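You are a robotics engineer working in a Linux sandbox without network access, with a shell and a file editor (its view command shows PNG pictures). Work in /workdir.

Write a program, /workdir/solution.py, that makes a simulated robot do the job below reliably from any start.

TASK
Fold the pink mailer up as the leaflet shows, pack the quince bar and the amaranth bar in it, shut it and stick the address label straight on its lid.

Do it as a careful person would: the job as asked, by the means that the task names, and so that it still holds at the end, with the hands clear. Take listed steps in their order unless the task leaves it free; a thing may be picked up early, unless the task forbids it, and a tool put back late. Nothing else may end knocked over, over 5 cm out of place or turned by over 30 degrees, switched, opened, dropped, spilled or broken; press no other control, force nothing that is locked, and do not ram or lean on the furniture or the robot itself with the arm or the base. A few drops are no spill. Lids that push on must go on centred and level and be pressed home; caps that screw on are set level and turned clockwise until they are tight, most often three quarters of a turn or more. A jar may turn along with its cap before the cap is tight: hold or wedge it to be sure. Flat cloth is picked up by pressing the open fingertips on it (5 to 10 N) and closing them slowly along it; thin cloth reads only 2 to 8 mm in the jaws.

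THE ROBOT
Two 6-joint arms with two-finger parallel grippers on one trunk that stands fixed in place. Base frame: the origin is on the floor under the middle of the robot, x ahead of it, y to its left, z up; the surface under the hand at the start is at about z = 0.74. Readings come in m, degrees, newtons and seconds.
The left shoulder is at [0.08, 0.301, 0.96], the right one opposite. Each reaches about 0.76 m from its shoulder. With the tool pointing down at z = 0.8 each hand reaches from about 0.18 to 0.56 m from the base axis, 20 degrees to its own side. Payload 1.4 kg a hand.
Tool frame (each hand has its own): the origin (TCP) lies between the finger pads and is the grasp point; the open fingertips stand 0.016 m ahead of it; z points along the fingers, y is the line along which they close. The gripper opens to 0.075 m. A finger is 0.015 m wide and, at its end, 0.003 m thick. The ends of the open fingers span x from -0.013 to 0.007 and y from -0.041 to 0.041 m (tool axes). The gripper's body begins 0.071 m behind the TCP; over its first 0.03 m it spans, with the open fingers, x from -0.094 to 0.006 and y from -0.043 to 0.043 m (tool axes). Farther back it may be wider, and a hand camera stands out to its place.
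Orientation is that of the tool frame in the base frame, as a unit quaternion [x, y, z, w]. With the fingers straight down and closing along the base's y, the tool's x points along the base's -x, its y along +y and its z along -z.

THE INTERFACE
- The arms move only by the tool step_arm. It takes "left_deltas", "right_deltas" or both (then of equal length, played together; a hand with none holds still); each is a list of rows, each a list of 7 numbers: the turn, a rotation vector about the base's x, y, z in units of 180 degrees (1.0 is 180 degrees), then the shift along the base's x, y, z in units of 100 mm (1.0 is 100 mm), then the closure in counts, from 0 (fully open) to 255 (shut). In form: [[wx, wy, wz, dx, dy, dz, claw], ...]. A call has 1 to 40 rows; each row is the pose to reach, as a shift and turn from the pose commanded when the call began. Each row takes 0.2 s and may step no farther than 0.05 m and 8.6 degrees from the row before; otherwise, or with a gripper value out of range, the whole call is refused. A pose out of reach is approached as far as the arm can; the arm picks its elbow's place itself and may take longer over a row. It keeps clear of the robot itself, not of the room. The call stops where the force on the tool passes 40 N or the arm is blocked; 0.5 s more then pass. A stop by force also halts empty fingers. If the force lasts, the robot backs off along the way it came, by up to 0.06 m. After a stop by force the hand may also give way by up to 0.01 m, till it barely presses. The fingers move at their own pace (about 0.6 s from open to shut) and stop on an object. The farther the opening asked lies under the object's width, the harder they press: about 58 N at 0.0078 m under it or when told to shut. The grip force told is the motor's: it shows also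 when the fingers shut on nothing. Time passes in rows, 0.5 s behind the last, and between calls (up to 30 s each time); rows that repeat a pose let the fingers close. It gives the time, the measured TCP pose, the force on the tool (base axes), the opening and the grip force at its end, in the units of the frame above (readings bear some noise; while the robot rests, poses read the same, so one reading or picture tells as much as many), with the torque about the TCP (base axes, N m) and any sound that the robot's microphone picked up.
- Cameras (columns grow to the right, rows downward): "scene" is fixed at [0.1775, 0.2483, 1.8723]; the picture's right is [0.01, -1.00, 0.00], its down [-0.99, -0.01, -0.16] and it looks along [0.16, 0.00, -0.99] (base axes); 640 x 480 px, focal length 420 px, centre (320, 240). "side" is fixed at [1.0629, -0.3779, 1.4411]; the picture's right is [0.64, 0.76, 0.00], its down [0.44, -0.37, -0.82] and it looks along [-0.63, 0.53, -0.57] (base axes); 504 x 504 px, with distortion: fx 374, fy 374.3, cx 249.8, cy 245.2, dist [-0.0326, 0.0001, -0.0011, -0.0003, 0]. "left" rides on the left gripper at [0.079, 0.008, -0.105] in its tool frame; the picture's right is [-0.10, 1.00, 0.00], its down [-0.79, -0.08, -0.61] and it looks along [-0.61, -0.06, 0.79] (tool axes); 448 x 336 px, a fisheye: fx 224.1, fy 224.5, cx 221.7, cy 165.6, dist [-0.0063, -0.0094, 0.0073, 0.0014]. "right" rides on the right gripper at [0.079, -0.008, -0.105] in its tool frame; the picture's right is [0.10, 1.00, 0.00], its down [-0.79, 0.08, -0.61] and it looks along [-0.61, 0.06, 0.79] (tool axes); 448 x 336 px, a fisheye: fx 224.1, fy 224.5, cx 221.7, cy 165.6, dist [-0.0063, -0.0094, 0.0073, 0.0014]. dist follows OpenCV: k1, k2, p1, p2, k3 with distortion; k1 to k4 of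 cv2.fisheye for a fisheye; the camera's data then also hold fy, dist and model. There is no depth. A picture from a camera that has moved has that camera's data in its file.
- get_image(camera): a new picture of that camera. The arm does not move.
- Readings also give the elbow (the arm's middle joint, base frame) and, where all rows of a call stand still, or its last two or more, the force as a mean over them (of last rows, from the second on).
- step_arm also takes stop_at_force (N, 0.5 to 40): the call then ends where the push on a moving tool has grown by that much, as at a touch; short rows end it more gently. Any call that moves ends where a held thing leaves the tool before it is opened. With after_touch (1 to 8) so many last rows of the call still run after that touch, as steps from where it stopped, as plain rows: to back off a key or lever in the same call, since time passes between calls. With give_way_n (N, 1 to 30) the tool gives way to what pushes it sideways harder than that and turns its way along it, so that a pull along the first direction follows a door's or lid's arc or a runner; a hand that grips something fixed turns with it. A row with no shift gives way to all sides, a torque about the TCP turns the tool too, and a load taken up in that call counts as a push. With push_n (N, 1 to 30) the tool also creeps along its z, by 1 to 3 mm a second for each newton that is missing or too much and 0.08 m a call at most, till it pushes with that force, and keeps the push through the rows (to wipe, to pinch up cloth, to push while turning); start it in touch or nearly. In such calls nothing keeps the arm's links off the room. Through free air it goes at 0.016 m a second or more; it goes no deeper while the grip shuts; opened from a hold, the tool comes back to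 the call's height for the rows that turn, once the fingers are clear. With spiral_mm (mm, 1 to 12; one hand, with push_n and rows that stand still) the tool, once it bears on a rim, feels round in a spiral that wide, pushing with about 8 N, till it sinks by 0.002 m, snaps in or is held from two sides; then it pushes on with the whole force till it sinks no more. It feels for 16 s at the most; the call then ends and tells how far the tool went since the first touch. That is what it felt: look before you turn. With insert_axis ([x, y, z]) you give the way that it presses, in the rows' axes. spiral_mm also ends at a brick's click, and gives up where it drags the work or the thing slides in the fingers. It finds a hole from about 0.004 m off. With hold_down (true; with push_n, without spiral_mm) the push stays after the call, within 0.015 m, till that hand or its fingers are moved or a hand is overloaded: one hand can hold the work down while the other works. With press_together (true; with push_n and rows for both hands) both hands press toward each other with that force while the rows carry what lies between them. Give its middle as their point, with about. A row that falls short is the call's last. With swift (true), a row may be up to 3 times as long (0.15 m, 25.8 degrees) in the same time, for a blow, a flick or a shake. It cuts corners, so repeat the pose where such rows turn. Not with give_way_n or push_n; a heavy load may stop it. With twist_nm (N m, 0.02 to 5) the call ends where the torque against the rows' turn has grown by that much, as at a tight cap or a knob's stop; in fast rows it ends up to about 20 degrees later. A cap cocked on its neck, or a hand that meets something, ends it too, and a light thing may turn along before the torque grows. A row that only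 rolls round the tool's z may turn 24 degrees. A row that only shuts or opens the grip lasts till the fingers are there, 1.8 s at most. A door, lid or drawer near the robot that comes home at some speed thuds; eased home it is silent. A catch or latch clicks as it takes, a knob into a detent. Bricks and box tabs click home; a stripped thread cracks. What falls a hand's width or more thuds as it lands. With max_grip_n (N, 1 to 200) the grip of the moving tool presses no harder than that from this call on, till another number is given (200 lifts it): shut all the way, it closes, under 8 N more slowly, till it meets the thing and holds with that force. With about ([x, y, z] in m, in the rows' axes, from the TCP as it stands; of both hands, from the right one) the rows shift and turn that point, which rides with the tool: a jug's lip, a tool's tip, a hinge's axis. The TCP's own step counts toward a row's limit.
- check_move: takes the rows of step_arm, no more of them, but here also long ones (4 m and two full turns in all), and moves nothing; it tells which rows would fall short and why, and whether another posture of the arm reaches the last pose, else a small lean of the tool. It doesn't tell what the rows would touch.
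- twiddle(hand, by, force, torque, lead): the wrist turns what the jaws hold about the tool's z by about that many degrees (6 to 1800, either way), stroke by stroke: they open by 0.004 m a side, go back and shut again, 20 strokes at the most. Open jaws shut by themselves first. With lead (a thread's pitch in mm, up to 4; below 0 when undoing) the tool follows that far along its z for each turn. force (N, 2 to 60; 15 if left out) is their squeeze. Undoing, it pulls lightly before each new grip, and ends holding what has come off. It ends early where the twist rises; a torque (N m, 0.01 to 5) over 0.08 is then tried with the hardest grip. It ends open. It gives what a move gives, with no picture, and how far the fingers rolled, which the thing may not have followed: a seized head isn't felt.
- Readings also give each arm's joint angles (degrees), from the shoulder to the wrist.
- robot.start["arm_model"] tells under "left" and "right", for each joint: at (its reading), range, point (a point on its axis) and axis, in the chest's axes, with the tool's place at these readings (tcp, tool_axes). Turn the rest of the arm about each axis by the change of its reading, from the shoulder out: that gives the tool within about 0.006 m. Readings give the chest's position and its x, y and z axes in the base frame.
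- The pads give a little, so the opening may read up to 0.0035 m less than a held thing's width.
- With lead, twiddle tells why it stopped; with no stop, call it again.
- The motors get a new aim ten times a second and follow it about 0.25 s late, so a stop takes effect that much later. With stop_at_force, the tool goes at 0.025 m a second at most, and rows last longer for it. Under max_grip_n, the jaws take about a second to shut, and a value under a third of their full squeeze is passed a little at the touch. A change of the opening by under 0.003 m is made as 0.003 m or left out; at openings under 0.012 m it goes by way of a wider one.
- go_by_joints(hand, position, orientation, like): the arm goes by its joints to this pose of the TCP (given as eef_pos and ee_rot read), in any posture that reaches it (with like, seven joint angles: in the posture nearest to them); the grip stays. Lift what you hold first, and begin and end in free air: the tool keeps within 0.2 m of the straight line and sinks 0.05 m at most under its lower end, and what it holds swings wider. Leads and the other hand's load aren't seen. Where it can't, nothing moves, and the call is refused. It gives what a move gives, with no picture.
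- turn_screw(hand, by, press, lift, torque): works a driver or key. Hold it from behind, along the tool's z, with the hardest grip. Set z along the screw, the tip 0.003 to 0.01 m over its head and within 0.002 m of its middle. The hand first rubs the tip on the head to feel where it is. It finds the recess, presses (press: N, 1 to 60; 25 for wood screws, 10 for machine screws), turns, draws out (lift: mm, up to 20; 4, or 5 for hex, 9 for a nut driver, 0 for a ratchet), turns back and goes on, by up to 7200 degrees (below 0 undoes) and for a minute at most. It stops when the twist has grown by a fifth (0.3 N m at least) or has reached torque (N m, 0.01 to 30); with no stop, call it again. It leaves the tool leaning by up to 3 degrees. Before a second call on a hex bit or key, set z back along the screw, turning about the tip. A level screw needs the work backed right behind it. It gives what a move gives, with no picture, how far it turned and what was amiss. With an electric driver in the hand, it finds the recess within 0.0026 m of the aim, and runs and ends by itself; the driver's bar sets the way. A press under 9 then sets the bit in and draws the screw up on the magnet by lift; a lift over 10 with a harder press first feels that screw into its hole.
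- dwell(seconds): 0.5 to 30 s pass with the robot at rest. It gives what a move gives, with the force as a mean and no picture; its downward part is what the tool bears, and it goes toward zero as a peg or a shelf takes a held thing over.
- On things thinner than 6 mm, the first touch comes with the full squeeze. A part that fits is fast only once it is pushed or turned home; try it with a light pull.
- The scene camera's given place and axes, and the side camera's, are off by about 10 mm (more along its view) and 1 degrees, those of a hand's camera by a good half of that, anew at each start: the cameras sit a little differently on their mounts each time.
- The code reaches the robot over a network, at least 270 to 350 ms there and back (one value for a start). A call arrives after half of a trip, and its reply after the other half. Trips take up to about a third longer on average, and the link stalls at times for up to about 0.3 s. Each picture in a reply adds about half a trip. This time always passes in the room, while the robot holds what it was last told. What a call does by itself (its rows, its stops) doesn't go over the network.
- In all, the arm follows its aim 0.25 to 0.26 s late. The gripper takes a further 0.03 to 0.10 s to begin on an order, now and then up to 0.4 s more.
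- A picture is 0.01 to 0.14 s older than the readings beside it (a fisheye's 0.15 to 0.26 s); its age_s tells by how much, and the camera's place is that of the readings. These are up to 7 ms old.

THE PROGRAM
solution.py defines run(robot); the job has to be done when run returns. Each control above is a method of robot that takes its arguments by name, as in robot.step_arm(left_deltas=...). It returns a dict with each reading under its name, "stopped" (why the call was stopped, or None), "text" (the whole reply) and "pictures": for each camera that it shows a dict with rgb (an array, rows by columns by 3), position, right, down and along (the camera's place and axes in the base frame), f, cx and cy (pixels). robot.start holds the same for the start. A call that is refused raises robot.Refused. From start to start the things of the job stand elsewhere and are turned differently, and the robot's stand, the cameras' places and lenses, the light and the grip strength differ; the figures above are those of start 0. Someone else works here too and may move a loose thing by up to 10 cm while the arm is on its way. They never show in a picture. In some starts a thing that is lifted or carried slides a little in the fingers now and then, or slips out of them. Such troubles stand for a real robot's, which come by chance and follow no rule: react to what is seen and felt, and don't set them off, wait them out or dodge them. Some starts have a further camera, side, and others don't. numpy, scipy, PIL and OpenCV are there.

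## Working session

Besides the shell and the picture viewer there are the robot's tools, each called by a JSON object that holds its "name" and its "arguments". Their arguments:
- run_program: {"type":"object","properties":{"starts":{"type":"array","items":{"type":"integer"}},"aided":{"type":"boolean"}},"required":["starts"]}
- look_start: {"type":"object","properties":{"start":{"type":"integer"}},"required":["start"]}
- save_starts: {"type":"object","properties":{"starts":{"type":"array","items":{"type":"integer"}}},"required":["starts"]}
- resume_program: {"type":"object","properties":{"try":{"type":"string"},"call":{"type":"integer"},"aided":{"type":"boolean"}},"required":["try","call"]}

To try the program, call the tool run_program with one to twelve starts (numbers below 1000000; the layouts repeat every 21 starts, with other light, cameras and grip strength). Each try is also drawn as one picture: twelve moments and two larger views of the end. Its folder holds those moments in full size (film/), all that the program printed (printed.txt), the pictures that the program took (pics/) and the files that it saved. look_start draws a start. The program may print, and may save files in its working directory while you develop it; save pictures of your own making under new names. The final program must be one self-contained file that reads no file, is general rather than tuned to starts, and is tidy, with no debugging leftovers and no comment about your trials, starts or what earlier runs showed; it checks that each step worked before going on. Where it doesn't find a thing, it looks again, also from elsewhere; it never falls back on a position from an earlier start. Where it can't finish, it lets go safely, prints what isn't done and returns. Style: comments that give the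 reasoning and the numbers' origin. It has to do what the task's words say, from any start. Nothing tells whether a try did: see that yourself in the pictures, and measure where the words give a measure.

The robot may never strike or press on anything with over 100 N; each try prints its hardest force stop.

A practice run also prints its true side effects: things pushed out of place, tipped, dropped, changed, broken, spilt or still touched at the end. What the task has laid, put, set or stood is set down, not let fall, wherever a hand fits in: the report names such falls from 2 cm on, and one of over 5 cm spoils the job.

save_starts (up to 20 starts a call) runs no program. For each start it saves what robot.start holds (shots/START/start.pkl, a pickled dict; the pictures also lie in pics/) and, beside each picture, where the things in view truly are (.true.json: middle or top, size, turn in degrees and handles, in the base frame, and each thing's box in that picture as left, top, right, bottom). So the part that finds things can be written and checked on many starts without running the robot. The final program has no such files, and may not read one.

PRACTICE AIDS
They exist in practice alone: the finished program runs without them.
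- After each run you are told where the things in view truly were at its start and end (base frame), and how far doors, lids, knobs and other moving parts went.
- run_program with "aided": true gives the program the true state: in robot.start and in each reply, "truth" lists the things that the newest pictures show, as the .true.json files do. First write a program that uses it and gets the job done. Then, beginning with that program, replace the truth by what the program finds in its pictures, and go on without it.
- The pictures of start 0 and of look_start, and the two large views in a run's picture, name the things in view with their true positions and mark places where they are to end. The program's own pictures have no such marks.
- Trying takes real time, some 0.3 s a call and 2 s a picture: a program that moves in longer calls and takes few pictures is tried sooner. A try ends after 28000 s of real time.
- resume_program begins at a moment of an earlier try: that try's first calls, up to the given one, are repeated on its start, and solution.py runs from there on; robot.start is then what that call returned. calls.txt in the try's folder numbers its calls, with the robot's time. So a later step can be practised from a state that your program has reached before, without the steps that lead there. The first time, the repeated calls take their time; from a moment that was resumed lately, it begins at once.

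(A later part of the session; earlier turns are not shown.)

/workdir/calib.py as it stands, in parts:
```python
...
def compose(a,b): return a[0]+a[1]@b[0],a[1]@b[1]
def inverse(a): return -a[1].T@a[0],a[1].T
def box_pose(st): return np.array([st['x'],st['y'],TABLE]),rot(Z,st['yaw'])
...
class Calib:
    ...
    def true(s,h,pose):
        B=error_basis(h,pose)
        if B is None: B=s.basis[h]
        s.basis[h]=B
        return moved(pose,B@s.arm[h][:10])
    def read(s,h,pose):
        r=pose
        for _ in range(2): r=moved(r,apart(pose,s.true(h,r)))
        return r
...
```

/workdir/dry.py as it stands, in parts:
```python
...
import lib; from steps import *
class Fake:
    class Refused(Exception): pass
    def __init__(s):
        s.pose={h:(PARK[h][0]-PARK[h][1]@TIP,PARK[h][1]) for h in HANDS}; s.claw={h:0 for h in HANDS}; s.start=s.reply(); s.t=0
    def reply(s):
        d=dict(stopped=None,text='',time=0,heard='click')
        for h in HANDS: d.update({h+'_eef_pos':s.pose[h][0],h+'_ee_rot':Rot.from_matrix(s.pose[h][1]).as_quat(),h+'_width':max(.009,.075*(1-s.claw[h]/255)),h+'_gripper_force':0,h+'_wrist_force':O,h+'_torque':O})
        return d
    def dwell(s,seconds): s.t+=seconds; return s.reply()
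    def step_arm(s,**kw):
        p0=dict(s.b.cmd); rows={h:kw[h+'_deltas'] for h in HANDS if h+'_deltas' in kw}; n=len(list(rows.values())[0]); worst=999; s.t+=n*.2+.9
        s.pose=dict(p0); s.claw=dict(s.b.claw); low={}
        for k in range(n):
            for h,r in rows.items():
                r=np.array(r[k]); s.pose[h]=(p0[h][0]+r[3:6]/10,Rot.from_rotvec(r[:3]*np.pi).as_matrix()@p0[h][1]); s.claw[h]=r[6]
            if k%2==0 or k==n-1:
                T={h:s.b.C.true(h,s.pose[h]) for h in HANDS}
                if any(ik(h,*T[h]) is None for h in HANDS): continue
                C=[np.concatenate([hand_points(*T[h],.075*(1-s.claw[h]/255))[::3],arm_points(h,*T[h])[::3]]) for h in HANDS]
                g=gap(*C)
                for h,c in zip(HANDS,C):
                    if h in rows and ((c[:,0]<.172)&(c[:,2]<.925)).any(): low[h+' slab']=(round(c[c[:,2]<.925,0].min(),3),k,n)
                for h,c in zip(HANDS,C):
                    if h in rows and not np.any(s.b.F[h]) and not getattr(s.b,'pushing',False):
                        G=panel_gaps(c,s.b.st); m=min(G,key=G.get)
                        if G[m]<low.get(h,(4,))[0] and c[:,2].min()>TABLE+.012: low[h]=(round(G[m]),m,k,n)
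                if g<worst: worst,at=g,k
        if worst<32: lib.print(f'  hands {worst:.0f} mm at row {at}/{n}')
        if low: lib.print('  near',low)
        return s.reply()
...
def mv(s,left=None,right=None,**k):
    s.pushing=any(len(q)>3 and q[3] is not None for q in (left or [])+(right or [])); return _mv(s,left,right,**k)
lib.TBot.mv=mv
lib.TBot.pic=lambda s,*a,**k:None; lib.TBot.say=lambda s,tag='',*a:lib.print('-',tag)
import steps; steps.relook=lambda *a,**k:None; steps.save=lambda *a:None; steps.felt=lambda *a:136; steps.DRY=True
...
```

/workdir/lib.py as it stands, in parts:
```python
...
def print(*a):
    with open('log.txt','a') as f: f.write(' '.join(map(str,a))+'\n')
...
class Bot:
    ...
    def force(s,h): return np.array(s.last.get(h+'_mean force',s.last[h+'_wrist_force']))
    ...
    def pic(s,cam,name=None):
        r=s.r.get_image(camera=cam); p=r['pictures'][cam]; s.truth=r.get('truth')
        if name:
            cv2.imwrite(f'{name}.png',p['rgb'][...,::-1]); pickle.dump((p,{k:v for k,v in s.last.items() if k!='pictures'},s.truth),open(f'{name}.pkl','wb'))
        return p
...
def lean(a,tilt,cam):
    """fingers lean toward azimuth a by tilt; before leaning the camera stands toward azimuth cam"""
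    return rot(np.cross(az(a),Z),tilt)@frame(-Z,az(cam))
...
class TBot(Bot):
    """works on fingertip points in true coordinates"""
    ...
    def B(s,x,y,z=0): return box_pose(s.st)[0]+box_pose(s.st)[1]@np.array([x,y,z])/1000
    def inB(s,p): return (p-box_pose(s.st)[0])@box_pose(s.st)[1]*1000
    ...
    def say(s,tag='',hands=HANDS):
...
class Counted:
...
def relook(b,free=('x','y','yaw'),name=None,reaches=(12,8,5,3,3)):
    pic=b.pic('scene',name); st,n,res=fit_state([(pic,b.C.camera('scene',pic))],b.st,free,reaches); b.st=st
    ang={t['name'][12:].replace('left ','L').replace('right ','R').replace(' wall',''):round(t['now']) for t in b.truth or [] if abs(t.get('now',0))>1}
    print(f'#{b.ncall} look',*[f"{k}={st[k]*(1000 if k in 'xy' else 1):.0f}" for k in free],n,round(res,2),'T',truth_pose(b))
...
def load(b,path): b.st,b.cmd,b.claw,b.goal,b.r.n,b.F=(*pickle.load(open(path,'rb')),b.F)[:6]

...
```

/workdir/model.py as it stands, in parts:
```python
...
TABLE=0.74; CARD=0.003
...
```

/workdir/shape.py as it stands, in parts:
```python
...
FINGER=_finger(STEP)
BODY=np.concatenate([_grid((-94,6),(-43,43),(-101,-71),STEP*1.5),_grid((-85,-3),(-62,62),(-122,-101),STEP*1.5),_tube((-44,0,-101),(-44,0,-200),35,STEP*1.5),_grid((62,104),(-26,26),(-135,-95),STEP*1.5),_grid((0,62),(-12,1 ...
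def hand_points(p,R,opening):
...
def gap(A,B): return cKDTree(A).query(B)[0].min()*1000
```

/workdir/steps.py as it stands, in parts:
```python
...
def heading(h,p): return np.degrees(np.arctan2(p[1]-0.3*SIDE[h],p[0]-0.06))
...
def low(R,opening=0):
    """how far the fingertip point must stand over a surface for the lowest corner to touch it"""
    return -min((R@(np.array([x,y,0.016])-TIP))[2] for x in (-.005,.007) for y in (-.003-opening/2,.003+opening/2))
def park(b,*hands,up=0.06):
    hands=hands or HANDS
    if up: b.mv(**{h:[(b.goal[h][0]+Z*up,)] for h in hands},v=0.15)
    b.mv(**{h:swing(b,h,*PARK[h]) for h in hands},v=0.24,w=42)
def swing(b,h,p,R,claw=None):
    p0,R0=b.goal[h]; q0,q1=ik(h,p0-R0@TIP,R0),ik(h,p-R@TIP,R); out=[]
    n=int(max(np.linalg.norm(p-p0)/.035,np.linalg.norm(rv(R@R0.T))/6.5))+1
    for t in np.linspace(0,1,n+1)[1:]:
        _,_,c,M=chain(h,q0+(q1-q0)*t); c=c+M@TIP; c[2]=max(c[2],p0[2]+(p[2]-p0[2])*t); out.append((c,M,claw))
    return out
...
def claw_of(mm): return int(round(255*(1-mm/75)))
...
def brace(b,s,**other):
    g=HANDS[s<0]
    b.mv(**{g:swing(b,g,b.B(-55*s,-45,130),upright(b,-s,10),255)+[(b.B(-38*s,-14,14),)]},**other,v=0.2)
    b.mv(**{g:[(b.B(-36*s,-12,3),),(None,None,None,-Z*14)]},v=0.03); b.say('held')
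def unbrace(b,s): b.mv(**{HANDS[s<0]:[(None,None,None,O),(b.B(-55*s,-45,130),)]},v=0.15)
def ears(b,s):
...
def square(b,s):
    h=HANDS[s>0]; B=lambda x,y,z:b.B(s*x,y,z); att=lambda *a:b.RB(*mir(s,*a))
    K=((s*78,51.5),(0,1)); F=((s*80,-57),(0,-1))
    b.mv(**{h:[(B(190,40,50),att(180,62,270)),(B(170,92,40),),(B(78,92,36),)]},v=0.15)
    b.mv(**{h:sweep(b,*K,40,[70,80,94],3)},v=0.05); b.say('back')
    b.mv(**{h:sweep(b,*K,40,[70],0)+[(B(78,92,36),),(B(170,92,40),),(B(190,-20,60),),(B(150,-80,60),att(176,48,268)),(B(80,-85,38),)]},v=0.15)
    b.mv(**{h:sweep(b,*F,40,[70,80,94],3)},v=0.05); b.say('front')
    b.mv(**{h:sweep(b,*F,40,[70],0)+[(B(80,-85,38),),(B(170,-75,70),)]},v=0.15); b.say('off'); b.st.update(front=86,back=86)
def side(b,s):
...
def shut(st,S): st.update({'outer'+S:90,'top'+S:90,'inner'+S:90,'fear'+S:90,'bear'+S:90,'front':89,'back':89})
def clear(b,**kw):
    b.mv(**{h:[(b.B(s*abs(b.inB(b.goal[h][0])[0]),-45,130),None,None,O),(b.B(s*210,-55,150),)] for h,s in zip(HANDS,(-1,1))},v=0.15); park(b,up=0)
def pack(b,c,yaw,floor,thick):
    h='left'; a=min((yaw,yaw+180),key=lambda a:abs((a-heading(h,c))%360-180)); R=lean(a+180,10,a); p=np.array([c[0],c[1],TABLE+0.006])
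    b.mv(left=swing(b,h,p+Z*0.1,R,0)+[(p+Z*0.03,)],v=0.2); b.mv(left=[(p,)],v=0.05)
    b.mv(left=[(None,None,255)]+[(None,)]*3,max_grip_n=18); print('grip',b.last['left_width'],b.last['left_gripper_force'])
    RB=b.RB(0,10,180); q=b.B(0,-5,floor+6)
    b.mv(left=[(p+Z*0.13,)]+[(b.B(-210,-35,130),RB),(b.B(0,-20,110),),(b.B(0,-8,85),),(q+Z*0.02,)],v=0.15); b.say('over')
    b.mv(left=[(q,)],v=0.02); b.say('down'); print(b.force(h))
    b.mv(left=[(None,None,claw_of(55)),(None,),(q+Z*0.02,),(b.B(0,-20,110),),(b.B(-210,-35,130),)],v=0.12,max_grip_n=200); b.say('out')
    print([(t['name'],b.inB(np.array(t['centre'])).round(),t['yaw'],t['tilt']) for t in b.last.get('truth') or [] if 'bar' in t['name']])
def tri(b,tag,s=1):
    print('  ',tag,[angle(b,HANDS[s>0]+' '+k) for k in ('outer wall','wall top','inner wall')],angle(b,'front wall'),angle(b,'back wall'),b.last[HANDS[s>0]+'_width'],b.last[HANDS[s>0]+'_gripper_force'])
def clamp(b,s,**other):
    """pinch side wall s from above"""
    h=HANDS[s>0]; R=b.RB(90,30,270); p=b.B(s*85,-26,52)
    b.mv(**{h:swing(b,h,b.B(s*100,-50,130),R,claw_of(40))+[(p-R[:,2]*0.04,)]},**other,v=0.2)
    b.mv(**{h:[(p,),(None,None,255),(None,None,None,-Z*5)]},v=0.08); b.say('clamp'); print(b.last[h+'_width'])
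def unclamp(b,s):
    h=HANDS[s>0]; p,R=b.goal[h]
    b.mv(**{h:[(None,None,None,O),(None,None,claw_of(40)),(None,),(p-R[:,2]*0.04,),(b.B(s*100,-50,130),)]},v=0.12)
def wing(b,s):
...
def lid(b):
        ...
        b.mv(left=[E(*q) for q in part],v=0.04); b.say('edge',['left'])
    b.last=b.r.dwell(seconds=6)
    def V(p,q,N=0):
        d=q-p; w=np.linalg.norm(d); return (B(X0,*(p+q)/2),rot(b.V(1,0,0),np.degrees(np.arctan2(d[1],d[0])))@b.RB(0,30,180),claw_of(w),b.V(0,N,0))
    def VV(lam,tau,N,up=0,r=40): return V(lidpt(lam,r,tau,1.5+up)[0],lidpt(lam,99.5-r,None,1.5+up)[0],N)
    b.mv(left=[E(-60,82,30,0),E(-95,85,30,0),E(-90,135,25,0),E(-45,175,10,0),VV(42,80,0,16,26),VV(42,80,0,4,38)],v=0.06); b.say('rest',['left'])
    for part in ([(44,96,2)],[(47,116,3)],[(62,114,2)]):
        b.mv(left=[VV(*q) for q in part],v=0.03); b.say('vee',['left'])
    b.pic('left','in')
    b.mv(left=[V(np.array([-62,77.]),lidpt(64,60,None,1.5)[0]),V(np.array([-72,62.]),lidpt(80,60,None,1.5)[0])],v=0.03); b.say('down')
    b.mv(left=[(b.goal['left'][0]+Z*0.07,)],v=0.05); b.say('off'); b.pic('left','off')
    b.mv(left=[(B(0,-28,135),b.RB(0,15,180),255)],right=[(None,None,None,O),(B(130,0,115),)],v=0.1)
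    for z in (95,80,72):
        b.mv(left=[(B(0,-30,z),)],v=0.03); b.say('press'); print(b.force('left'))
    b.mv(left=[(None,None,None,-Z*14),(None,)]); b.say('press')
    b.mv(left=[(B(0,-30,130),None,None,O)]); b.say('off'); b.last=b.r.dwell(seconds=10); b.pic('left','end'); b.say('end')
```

```bash
cd /workdir; sed -i 's/(-62,62),(-122,-101)/(-47,47),(-122,-101)/' shape.py; python - <<'E'
s=open('dry.py').read()
s=s.replace("                g=gap(*C)\n","                g=gap(*C)\n                for c in C: c=c[c[:,2]<.84]; LOW.append(np.c_[c,np.full(len(c),len(TAGS))])\n").replace("class Fake:","LOW=[];TAGS=[]\nclass Fake:").replace("lambda s,tag='',*a:lib.print('-',tag)","lambda s,tag='',*a:(lib.print('-',tag),TAGS.append(tag))")
s+="pickle.dump((np.concatenate(LOW),TAGS),open('low.pkl','wb'))\n"
open('dry.py','w').write(s)
s=open('steps.py').read()
a=s.index("def pack(b"); z=s.index("def tri(")
s=s[:a]+'''def slide(b,h,goal):
    """carry the box by the wall that hand h has pinched"""
    p,R=b.goal[h]; rel=compose(inverse(box_pose(b.st)),(p,R)); now=np.array([b.st[k] for k in ('x','y','yaw')]); d=np.array(goal)-now; d[2]=(d[2]+180)%360-180
    P=[compose(box_pose(dict(zip(('x','y','yaw'),now+d*t))),rel) for t in np.linspace(0,1,9)]
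    b.mv(**{h:[(p+Z*0.004,R,None,O) for p,R in P]+[P[-1]]},v=0.08,w=30); b.st.update(zip(('x','y','yaw'),now+d)); b.say('carried',[h])
def pack(b,c,yaw,floor,thick):
    h='left'; a=min((yaw,yaw+180),key=lambda a:abs((a-heading(h,c)+180)%360-180)); R=lean(a,12,a+180); p=np.array([c[0],c[1],TABLE+0.006])
    b.mv(left=swing(b,h,p+Z*0.1,R,0)+[(p+Z*0.03,)],v=0.2); b.mv(left=[(p,)],v=0.05)
    b.mv(left=[(None,None,255)]+[(None,)]*3,max_grip_n=18); print('grip',b.last['left_width'],b.last['left_gripper_force'])
    RB=b.RB(0,12,180); q=b.B(0,-3,floor+6); way=[(b.B(-150,110,195),RB),(b.B(-140,-25,195),),(b.B(-40,-15,110),),(b.B(0,-6,90),),(q+Z*0.02,)]
    b.mv(left=[(p+Z*0.1,)]+way,v=0.15); b.say('over')
    b.mv(left=[(q,)],v=0.02); b.say('down'); print(b.force(h))
    b.mv(left=[(None,None,claw_of(54)),(None,)]+way[::-1],v=0.15,max_grip_n=200); b.say('out')
    print([(t['name'],b.inB(np.array(t['centre'])).round(),t['yaw'],t['tilt']) for t in b.last.get('truth') or [] if 'bar' in t['name']])
'''+s[z:]
s=s.replace("b.pic('left','in')","pass").replace("; b.pic('left','off')","").replace("b.last=b.r.dwell(seconds=10); b.pic('left','end'); b.say('end')","b.st.update(lid=90,tuck=90)")
open('steps.py','w').write(s)
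E
cat > solution.py <<'E'
import sys; sys.path.insert(0,'/workdir')
from steps import *
def run(robot):
    b=TBot(Counted(robot),'/workdir/cal_2.pkl'); B=b.B
    load(b,'/workdir/runs/036_start2/71.state'); b.st['x']+=.003
    ears(b,1); unbrace(b,1); ears(b,-1); square(b,-1); side(b,-1); shut(b.st,'L')
    b.mv(left=[(B(-130,-45,130),)]); unbrace(b,-1); b.mv(right=[(B(200,-40,130),)],v=0.15); brace(b,1)
    side(b,1); shut(b.st,'R'); clear(b); relook(b,('x','y','yaw','lid'),'S2'); b.st['x']+=.002; b.say('S2')
    clamp(b,-1); slide(b,'left',(.41,.08,-30)); unclamp(b,-1); b.mv(left=[(B(-140,-25,195),),(B(-150,110,195),)],v=.15); park(b,'left',up=0); relook(b,('x','y','yaw','lid')); b.st['x']+=.002
    pack(b,(0.356,0.467),0,3,20); pack(b,(0.49,0.466),0,23,18); park(b,'left',up=0); relook(b,('x','y','yaw','lid'),'P'); b.st['x']+=.002; b.say('P')
    b.mv(left=swing(b,'left',B(-150,110,195),b.RB(0,12,180))+[(B(-140,-25,195),)],v=.2); clamp(b,-1); slide(b,'left',(.395,.07,-85))
    wing(b,1); unclamp(b,-1); b.mv(left=[(B(-200,-40,140),)],right=[(B(200,-40,140),)],v=0.15); clamp(b,1); wing(b,-1); unclamp(b,1); b.say('W')
    lid(b); park(b,up=0); relook(b,name='L'); b.st['x']+=.002; b.say('L')
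E
python dry.py 2>&1| grep -E "margin|slab|hands|Error|tuck'|lid'" | cut -c1-150
cat > tmp/low.py <<'E'
import pickle,json,glob,numpy as np,cv2,sys
P,T=pickle.load(open('/workdir/tmp/low.pkl','rb'))
im=np.full((420,1100,3),255,np.uint8); uv=lambda p:np.c_[(.6-p[:,1])*1000,(.6-p[:,0])*1000].astype(int)
for zmax,col in ((.84,(210,210,210)),(.825,(200,160,120)),(.765,(0,0,200))):
    u=uv(P[P[:,2]<zmax]); u=u[(u>=0).all(1)&(u[:,0]<1100)&(u[:,1]<420)]; im[u[:,1],u[:,0]]=col
for i in range(21):
    d=json.load(open(f'/workdir/shots/{i}/pics/000_scene.true.json')); d=d if isinstance(d,list) else d.get('things',d)
    L=[t for t in d if t['name']=='address label']
    if not L: continue
    c=np.array(L[0]['centre'][:2]); a=np.radians(L[0]['yaw']+90); e=np.array([np.cos(a),np.sin(a)]); n=np.array([-e[1],e[0]])
    for poly in ([c+e*x+n*y for x,y in ((-.04,-.028),(.04,-.028),(.04,.028),(-.04,.028))],[c+e*(x+.044)+n*y for x,y in ((-.06,-.06),(.06,-.06),(.06,.06),(-.06,.06))]):
        cv2.polylines(im,[uv(np.array(poly))],True,(0,120,0),1)
    q=P[P[:,2]<.825]; x=(q[:,:2]-c)@e; y=(q[:,:2]-c)@n
    dd=np.minimum(np.hypot(np.maximum(abs(x)-.04,0),np.maximum(abs(y)-.028,0)),np.hypot(np.maximum(abs(x-.044)-.06,0),np.maximum(abs(y)-.06,0)))
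    if dd.min()<.02: print(i,c,round(dd.min()*1000),sorted({f'{int(k)}{T[int(k)]}' for k in q[dd<.015,3]}))
cv2.imwrite('/workdir/tmp/a.png',im)
E
python tmp/low.py
```

```text
  hands 11 mm at row 1/2 | roll
  hands 7 mm at row 3/4
  hands 9 mm at row 0/4
  near {'left': (-1, 'tuck', 3, 4)}
  hands 12 mm at row 0/5
  near {'left': (-1, 'tuck', 2, 5)}
  hands 17 mm at row 0/5
  near {'left': (-1, 'tuck', 0, 5)}
  hands 11 mm at row 4/6 | drag
  hands 10 mm at row 0/4
  hands 17 mm at row 0/4
  near {'left': (0, 'tuck', 0, 4)} | held | edge | arc | off | under | up | roll | roll
  hands 8 mm at row 1/2 | roll
  hands 3 mm at row 2/4
  hands 7 mm at row 2/4
  hands 7 mm at row 0/5
  near {'right': (1, 'tuck', 4, 5)}
  hands 7 mm at row 2/5
  hands 2 mm at row 2/6 | drag
  hands 3 mm at row 0/4
  hands 7 mm at row 0/4
  near {'right': (1, 'tuck', 0, 4)}
  hands 21 mm at row 2/11 | S2 | clamp
  low margin left 3 row 8/9 [ -51.   20.  102.   68.   29. -115.]
  low margin left 4 row 0/8 [ -51.   16.  103.   71.   30. -114.]
  near {'left': (2, 'lid', 4, 20)} | out
  near {'left': (2, 'lid', 2, 19)} | out
  low margin left 4 row 14/17 [ -51.   21.  102.   68.   30. -114.] | clamp
  near {'right': (2, 'lid', 5, 6)} | wing
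  near {'right': (2, 'tuck', 5, 6)} | wing
  near {'left': (1, 'tuck', 5, 6)} | wing
0 [ 0.411 -0.248] 0 ['1fearR', '23edge', '26under', '27up', '2off', '3bearR', '4off']
2 [ 0.458 -0.297] 0 ['26under']
3 [ 0.399 -0.388] 0 ['26under']
4 [ 0.48  -0.339] 4 ['26under']
5 [ 0.401 -0.391] 1 ['26under']
6 [ 0.431 -0.378] 0 ['26under']
7 [ 0.377 -0.407] 8 ['26under']
8 [ 0.388 -0.357] 0 ['26under']
9 [ 0.381 -0.34 ] 0 ['26under']
10 [ 0.314 -0.318] 0 ['26under']
11 [ 0.458 -0.371] 18 []
12 [ 0.323 -0.26 ] 0 ['1fearR', '23edge', '26under', '27up', '2off']
14 [ 0.373 -0.31 ] 0 ['26under', '27up']
15 [ 0.321 -0.318] 0 ['26under', '27up']
18 [ 0.39  -0.404] 18 []
19 [ 0.419 -0.313] 0 ['26under']
```

View /workdir/tmp/a.png

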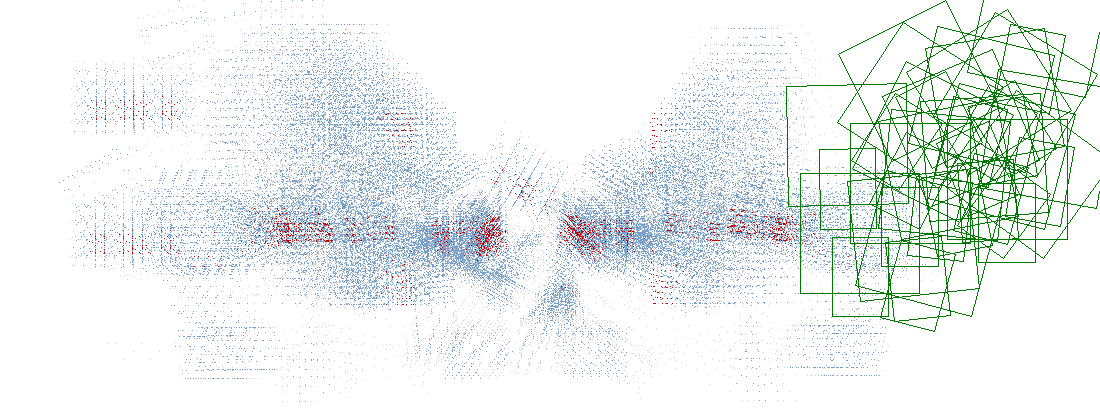

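```bash
cd /workdir; wc -l *.py; cat lib.py; cat solution.py; cat dry.py
```

```text
   75 calib.py
   21 cam.py
   49 dry.py
   64 kin.py
  189 lib.py
  109 model.py
   15 mont.py
   39 opt.py
   40 shape.py
   13 solution.py
  297 steps.py
  911 total
import numpy as np, cv2, pickle
from kin import *
np.set_printoptions(suppress=True,precision=4,linewidth=200)
def print(*a):
    with open('log.txt','a') as f: f.write(' '.join(map(str,a))+'\n')
HANDS=('left','right')
def tool(az,tilt=0,roll=0):
    """fingers lean by tilt toward azimuth az (deg); camera on the back/low side at roll 0"""
    e=np.array([np.cos(np.radians(az)),np.sin(np.radians(az)),0]);t=np.radians(tilt)
    z=-Z*np.cos(t)+e*np.sin(t); x=-e*np.cos(t)-Z*np.sin(t)
    return frame(z,x)@rot(Z,roll)
def rv(R): return np.degrees(Rot.from_matrix(R).as_rotvec())
class Bot:
    def __init__(s,robot):
        s.r=robot; s.last=robot.start; s.n=0
        if 'left_eef_pos' not in s.last: s.last=robot.dwell(seconds=0.5)
        s.cmd={h:s.pose(h) for h in HANDS}
        s.claw={h:(0 if s.last[h+'_width']>0.07 else 255 if s.last[h+'_gripper_force']>5 else int(255*(1-s.last[h+'_width']/0.075))) for h in HANDS}
    def pose(s,h):
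        return np.array(s.last[h+'_eef_pos']),Rot.from_quat(s.last[h+'_ee_rot']).as_matrix()
    def force(s,h): return np.array(s.last.get(h+'_mean force',s.last[h+'_wrist_force']))
    def rows(s,paths,**kw):
        """paths: hand -> list of (p,R,claw) absolute command poses"""
        n=max(len(v) for v in paths.values())
        for k in range(0,n,40):
            a={};end={}
            for h,v in paths.items():
                v=(v+[v[-1]]*n)[:n][k:k+40]; p0,R0=s.cmd[h]
                a[h+'_deltas']=[[*map(float,rv(R@R0.T)/180),*map(float,(p-p0)*10),int(round(c))] for p,R,c in v]
                end[h]=v[-1]
            s.last=s.r.step_arm(**a,**kw)
            for h in paths:
                s.cmd[h]=end[h][:2]; s.claw[h]=end[h][2]
            pickle.dump([(h,s.cmd[h],s.pose(h),s.last[h+'_wrist_force'],s.last[h+'_torque']) for h in paths],open('data.pkl','ab'))
            s.heard=getattr(s,'heard','')+str(s.last.get('heard',''))
            odd=[k+': '+str(v) for k,v in s.last.items() if not k.startswith(('left_','right_','chest')) and 'joints allow' not in k and not k.startswith('stop') and k not in ('stopped','text','time','truth','pictures','heard')]
            if odd: print('  note:',str(odd).replace('approached as far as the arm can','')[:170])
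            if s.last['stopped'] or 'out of reach' in s.last['text']:
                if s.last['stopped']: print('  stopped:',s.last['stopped'][:500])
                for h in (HANDS if s.last['stopped'] else paths): s.cmd[h]=s.pose(h)
                return False
        return True
    def line(s,h,pts,v=0.1,w=35):
        """pts: list of (p,R,claw) with None=keep"""
        p0,R0=s.cmd[h];c0=s.claw[h];out=[]
        for q in pts:
            q=list(q)+[None]*3
            p=p0 if q[0] is None else np.array(q[0],float);R=R0 if q[1] is None else q[1];c=c0 if q[2] is None else q[2]
            d=rv(R@R0.T)
            n=max(1,int(np.ceil(max(np.linalg.norm(p-p0)/(v*.2),np.linalg.norm(d)/(w*.2),abs(c-c0)/64))))
            for k in range(1,n+1):
                t=k/n; out.append((p0+(p-p0)*t,Rot.from_rotvec(np.radians(d*t)).as_matrix()@R0,c0+(c-c0)*t))
            p0,R0,c0=p,R,c
        return out
    def go(s,h,*pts,v=0.1,w=35,**kw):
        return s.rows({h:s.line(h,pts,v,w)},**kw)
    def go2(s,l,r,v=0.1,w=35,**kw):
        return s.rows({'left':s.line('left',l,v,w),'right':s.line('right',r,v,w)},**kw)
    def show(s,tag='',hands=HANDS):
        for h in hands:
            p,R=s.pose(h)
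            print(tag,h[0],'p',p,'err',((p-s.cmd[h][0])*1000).round(1),rv(R@s.cmd[h][1].T).round(1),'F',s.force(h).round(1),'w',s.last[h+'_width'])
    def pic(s,cam,name=None):
        r=s.r.get_image(camera=cam); p=r['pictures'][cam]; s.truth=r.get('truth')
        if name:
            cv2.imwrite(f'{name}.png',p['rgb'][...,::-1]); pickle.dump((p,{k:v for k,v in s.last.items() if k!='pictures'},s.truth),open(f'{name}.pkl','wb'))
        return p
    def angles(s,tag=''):
        T=s.last.get('truth') or []
        print(tag,{t['name'][12:]:t['now'] for t in T if abs(t.get('now',0))>0.5},[(t['centre'],t['yaw'],t['tilt']) for t in T if t['name']=='pink mailer'])

def az(a): return np.array([np.cos(np.radians(a)),np.sin(np.radians(a)),0])
def lean(a,tilt,cam):
    """fingers lean toward azimuth a by tilt; before leaning the camera stands toward azimuth cam"""
    return rot(np.cross(az(a),Z),tilt)@frame(-Z,az(cam))
def tcp(tip,R,y=0.0):
    return np.array(tip)-R@np.array([0,y,0.016])
class Box:
    def __init__(s,T):
        m=[t for t in T if t['name']=='pink mailer'][0]; i=[t for t in T if t['name']=='pink mailer inside'][0]
        s.c=np.array([*m['centre'][:2],0.74]); s.yaw=m['yaw']
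        if (np.array(i['top'])-m['centre'])@az(s.yaw+90)<0: s.yaw+=180
    def __call__(s,x,y,z=0): return s.c+az(s.yaw)*x+az(s.yaw+90)*y+Z*z

from calib import *
TIP=np.array([0.001,0,0.016])
class TBot(Bot):
    """works on fingertip points in true coordinates"""
    def __init__(s,robot,cal=None):
        s.F={h:np.zeros(3) for h in HANDS}
        super().__init__(robot); s.C=Calib()
        if cal: s.C.arm,s.C.scene,s.st=pickle.load(open(cal,'rb'))
        s.goal={h:s.tip(h) for h in HANDS}
    def tip(s,h):
        p,R=s.C.true(h,s.pose(h)); return p+R@TIP,R
    def B(s,x,y,z=0): return box_pose(s.st)[0]+box_pose(s.st)[1]@np.array([x,y,z])/1000
    def inB(s,p): return (p-box_pose(s.st)[0])@box_pose(s.st)[1]*1000
    def RB(s,a,tilt,cam): return lean(a+s.st['yaw'],tilt,cam+s.st['yaw'])
    def mv(s,left=None,right=None,v=0.1,w=35,**kw):
        paths={};ends={}
        for h,pts in (('left',left),('right',right)):
            if not pts: continue
            keep=s.cmd[h]; s.cmd[h]=s.goal[h]; L=s.line(h,pts,v,w); s.cmd[h]=keep
            ends[h]=L[-1][:2]
            paths[h]=[(*s.C.read(h,(p-R@TIP,R)),c) for p,R,c in L]
            m=min(margin(h,p,R) for p,R,c in paths[h])
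            if m<4: print('  low margin',h,round(m))
        ok=s.rows(paths,**kw)
        for h in paths: s.goal[h]=ends[h] if ok else s.tip(h)
        return ok
    def say(s,tag='',hands=HANDS):
        T=s.last.get('truth') or []; m=[t for t in T if t['name']=='pink mailer']
        out=[]
        for h in hands:
            q=s.inB(s.tip(h)[0]); e=q-s.inB(s.goal[h][0]); F=s.force(h)@box_pose(s.st)[1]; f=lambda v:','.join(str(int(round(x))) for x in v)
            if q[2]<200 and np.hypot(*q[:2])<330: out.append(f"{h[0]} {f(q)}"+(f" e{f(e)}" if abs(e).max()>4.5 else '')+(f" F{f(F)}" if np.linalg.norm(F)>9 and not np.any(s.F[h]) else ''))
        s.seen=getattr(s,'seen',{}); ang=[]
        for t in T:
            k=t['name'][12:].replace('left ','L').replace('right ','R').replace(' wall','').replace('front ear','fear').replace('back ear','bear').replace('lid wing','wing')
            if 'now' in t and abs(t['now']-s.seen.get(k,0))>2.5: s.seen[k]=t['now']; ang.append(f"{k}={t['now']:.0f}")
        snd=[f'{k}:{v}' for k,v in s.last.items() if 'sound' in k or 'hear' in k]; off=''
        if m:
            d=s.inB(np.array(m[0]['centre'])); dy=(m[0]['yaw']-s.st['yaw']+90)%180-90
            if max(abs(d[:2]).max()-1.5,abs(dy),m[0]['tilt'])>2.5: off=f"box off {d[0]:.0f},{d[1]:.0f} yaw {dy:.0f} tilt {m[0]['tilt']}"
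        print(f"#{s.ncall}",tag,*out,*ang,*snd,off); pickle.dump((s.st,s.cmd,s.claw,s.goal,s.ncall,s.F),open(f'{s.ncall}.state','wb'))
        if m and getattr(s,'guard',True) and m[0]['tilt']<20 and (abs(d[:2]).max()>18 or abs(dy)>12) and tag!='carried': raise SystemExit
class Counted:
    def __init__(s,r): s._r=r; s.start=r.start; s.Refused=r.Refused; s.n=0
    def __getattr__(s,k):
        def f(**kw): s.n+=1; return getattr(s._r,k)(**kw)
        return f
TBot.ncall=property(lambda s:getattr(s.r,'n',0))
def sc(a): return np.cos(np.radians(a)),np.sin(np.radians(a))

def fit_state(views,st,free,reaches=(12,8,5,3,3),sd=None):
    """views: [(pic,pose)]; fits the named entries of st to the silhouettes"""
    unit_=np.array([1e-3 if k in 'xy' else 1. for k in free]); x0=np.array([st.get(k,0) for k in free])/unit_; x=x0.copy()
    sd=np.array([30. if k in 'xy' else 20. for k in free])
    S=lambda x:{**st,**dict(zip(free,x*unit_))}
    for reach in reaches:
        obs=[]
        for pic,pose in views:
            nm,loc,n,u=silhouette(pic,pose,S(x)); d=find_edges(pic,u,n,reach); ok=~np.isnan(d)
            obs.append((pic,pose,nm[ok],loc[ok],n[ok],u[ok]+n[ok]*d[ok,None]))
        f=lambda x:np.concatenate([((project(pic,world_points(S(x),nm,loc),pose)-tg)*n).sum(1) for pic,pose,nm,loc,n,tg in obs]+[(x-x0)/sd*reach/6])
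        x,r,H=gauss_newton(f,x,reach/6,2)
    return S(x),len(r)-len(x),np.median(abs(r))
def truth_pose(b):
    T=b.truth or []; m=[t for t in T if t['name']=='pink mailer']
    return (m[0]['centre'][:2],m[0]['yaw'],m[0]['tilt']) if m else None
def relook(b,free=('x','y','yaw'),name=None,reaches=(12,8,5,3,3)):
    pic=b.pic('scene',name); st,n,res=fit_state([(pic,b.C.camera('scene',pic))],b.st,free,reaches); b.st=st
    ang={t['name'][12:].replace('left ','L').replace('right ','R').replace(' wall',''):round(t['now']) for t in b.truth or [] if abs(t.get('now',0))>1}
    print(f'#{b.ncall} look',*[f"{k}={st[k]*(1000 if k in 'xy' else 1):.0f}" for k in free],n,round(res,2),'T',truth_pose(b))
def save(b,name): pickle.dump((b.st,b.cmd,b.claw,b.goal,b.ncall,b.F),open(name+'.state','wb')); print('saved',name,'at call',b.ncall)
def load(b,path): b.st,b.cmd,b.claw,b.goal,b.r.n,b.F=(*pickle.load(open(path,'rb')),b.F)[:6]

STIFF=np.array([220,260,170,14,16,11.])
def loaded(h,p,R,F,at):
    """the pose to command so that the point `at` pushes with F while the tool stays at (p,R)"""
    if not np.any(F): return p,R
    q=ik(h,p,R); A,P,_,_=chain(h,q)
    return chain(h,q+np.degrees(np.cross(A,at-P)@F/STIFF))[2:]
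def _mv(s,left=None,right=None,v=0.1,w=40,**kw):
    if not hasattr(s,'F'): s.F={h:np.zeros(3) for h in HANDS}
    paths={};ends={}
    for h,pts in (('left',left),('right',right)):
        if not pts: continue
        now=(*s.goal[h],s.claw[h],s.F[h]); L=[]
        for q in pts:
            q=[a if b is None else b for a,b in zip(now,list(q)+[None]*3)]; q[0]=np.array(q[0],float); q[3]=np.array(q[3],float)
            d=rv(q[1]@now[1].T)
            n=max(1,int(np.ceil(max(np.linalg.norm(q[0]-now[0])/(v*.2),np.linalg.norm(d)/(w*.2),abs(q[2]-now[2])/64,np.linalg.norm(q[3]-now[3])/3)-1e-6)))
            for t in np.arange(1,n+1)/n:
                p,c,F=[now[i]+(q[i]-now[i])*t for i in (0,2,3)]; R=Rot.from_rotvec(np.radians(d*t)).as_matrix()@now[1]
                L.append((*loaded(h,*s.C.read(h,(p-R@TIP,R)),F,p),c))
            now=q
        ends[h]=now; last=s.cmd[h]; paths[h]=[]
        for p,R,c in L:
            d=rv(R@last[1].T); n=int(max(np.linalg.norm(p-last[0])/.049,np.linalg.norm(d)/8.5))+1
            paths[h]+=[(last[0]+(p-last[0])*t,Rot.from_rotvec(np.radians(d*t)).as_matrix()@last[1],c) for t in np.arange(1,n+1)/n]; last=(p,R)
        M=[margin(h,p,R) for p,R,c in paths[h]]; k=int(np.argmin(M))
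        if M[k]<5: q=ik(h,*paths[h][k][:2]); print('  low margin',h,round(M[k]),f'row {k}/{len(M)}',None if q is None else q.round(0))
    ok=s.rows(paths,**kw)
    for h in paths: s.goal[h]=tuple(ends[h][:2]) if ok else s.tip(h); s.F[h]=ends[h][3]*ok
    return ok
TBot.mv=_mv
TBot.V=lambda s,x,y,z:box_pose(s.st)[1]@np.array([x,y,z],float)
O=np.zeros(3)
import sys; sys.path.insert(0,'/workdir')
from steps import *
def run(robot):
    b=TBot(Counted(robot),'/workdir/cal_2.pkl'); B=b.B
    load(b,'/workdir/runs/036_start2/71.state'); b.st['x']+=.003
    ears(b,1); unbrace(b,1); ears(b,-1); square(b,-1); side(b,-1); shut(b.st,'L')
    b.mv(left=[(B(-130,-45,130),)]); unbrace(b,-1); b.mv(right=[(B(200,-40,130),)],v=0.15); brace(b,1)
    side(b,1); shut(b.st,'R'); clear(b); relook(b,('x','y','yaw','lid'),'S2'); b.st['x']+=.002; b.say('S2')
    clamp(b,-1); slide(b,'left',(.41,.08,-30)); unclamp(b,-1); b.mv(left=[(B(-140,-25,195),),(B(-150,110,195),)],v=.15); park(b,'left',up=0); relook(b,('x','y','yaw','lid')); b.st['x']+=.002
    pack(b,(0.356,0.467),0,3,20); pack(b,(0.49,0.466),0,23,18); park(b,'left',up=0); relook(b,('x','y','yaw','lid'),'P'); b.st['x']+=.002; b.say('P')
    b.mv(left=swing(b,'left',B(-150,110,195),b.RB(0,12,180))+[(B(-140,-25,195),)],v=.2); clamp(b,-1); slide(b,'left',(.395,.07,-85))
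    wing(b,1); unclamp(b,-1); b.mv(left=[(B(-200,-40,140),)],right=[(B(200,-40,140),)],v=0.15); clamp(b,1); wing(b,-1); unclamp(b,1); b.say('W')
    lid(b); park(b,up=0); relook(b,name='L'); b.st['x']+=.002; b.say('L')
"""offline run of solution.py with an ideal robot: reports joint margins and hand gaps"""
import sys,os,builtins; sys.path.insert(0,'/workdir'); os.chdir('/workdir/tmp')
import lib; from steps import *
LOW=[];TAGS=[]
class Fake:
    class Refused(Exception): pass
    def __init__(s):
        s.pose={h:(PARK[h][0]-PARK[h][1]@TIP,PARK[h][1]) for h in HANDS}; s.claw={h:0 for h in HANDS}; s.start=s.reply(); s.t=0
    def reply(s):
        d=dict(stopped=None,text='',time=0,heard='click')
        for h in HANDS: d.update({h+'_eef_pos':s.pose[h][0],h+'_ee_rot':Rot.from_matrix(s.pose[h][1]).as_quat(),h+'_width':max(.009,.075*(1-s.claw[h]/255)),h+'_gripper_force':0,h+'_wrist_force':O,h+'_torque':O})
        return d
    def dwell(s,seconds): s.t+=seconds; return s.reply()
    def step_arm(s,**kw):
        p0=dict(s.b.cmd); rows={h:kw[h+'_deltas'] for h in HANDS if h+'_deltas' in kw}; n=len(list(rows.values())[0]); worst=999; s.t+=n*.2+.9
        s.pose=dict(p0); s.claw=dict(s.b.claw); low={}
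        for k in range(n):
            for h,r in rows.items():
                r=np.array(r[k]); s.pose[h]=(p0[h][0]+r[3:6]/10,Rot.from_rotvec(r[:3]*np.pi).as_matrix()@p0[h][1]); s.claw[h]=r[6]
            if k%2==0 or k==n-1:
                T={h:s.b.C.true(h,s.pose[h]) for h in HANDS}
                if any(ik(h,*T[h]) is None for h in HANDS): continue
                C=[np.concatenate([hand_points(*T[h],.075*(1-s.claw[h]/255))[::3],arm_points(h,*T[h])[::3]]) for h in HANDS]
                g=gap(*C)
                for c in C: c=c[c[:,2]<.84]; LOW.append(np.c_[c,np.full(len(c),len(TAGS))])
                for h,c in zip(HANDS,C):
                    if h in rows and ((c[:,0]<.172)&(c[:,2]<.925)).any(): low[h+' slab']=(round(c[c[:,2]<.925,0].min(),3),k,n)
                for h,c in zip(HANDS,C):
                    if h in rows and not np.any(s.b.F[h]) and not getattr(s.b,'pushing',False):
                        G=panel_gaps(c,s.b.st); m=min(G,key=G.get)
                        if G[m]<low.get(h,(4,))[0] and c[:,2].min()>TABLE+.012: low[h]=(round(G[m]),m,k,n)
                if g<worst: worst,at=g,k
        if worst<32: lib.print(f'  hands {worst:.0f} mm at row {at}/{n}')
        if low: lib.print('  near',low)
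        return s.reply()
fake=Fake()
_init=lib.TBot.__init__
def init(s,*a,**k): _init(s,*a,**k); fake.b=s
lib.TBot.__init__=init; _mv=lib.TBot.mv
def mv(s,left=None,right=None,**k):
    s.pushing=any(len(q)>3 and q[3] is not None for q in (left or [])+(right or [])); return _mv(s,left,right,**k)
lib.TBot.mv=mv
lib.TBot.pic=lambda s,*a,**k:None; lib.TBot.say=lambda s,tag='',*a:(lib.print('-',tag),TAGS.append(tag))
import steps; steps.relook=lambda *a,**k:None; steps.save=lambda *a:None; steps.felt=lambda *a:136; steps.DRY=True
open('log.txt','w').close()
steps.tri=lambda *a:None
import solution; solution.run(fake)
builtins.print(open('log.txt').read().replace('\n- ',' | '),'time',round(fake.t))
pickle.dump((np.concatenate(LOW),TAGS),open('low.pkl','wb'))
```

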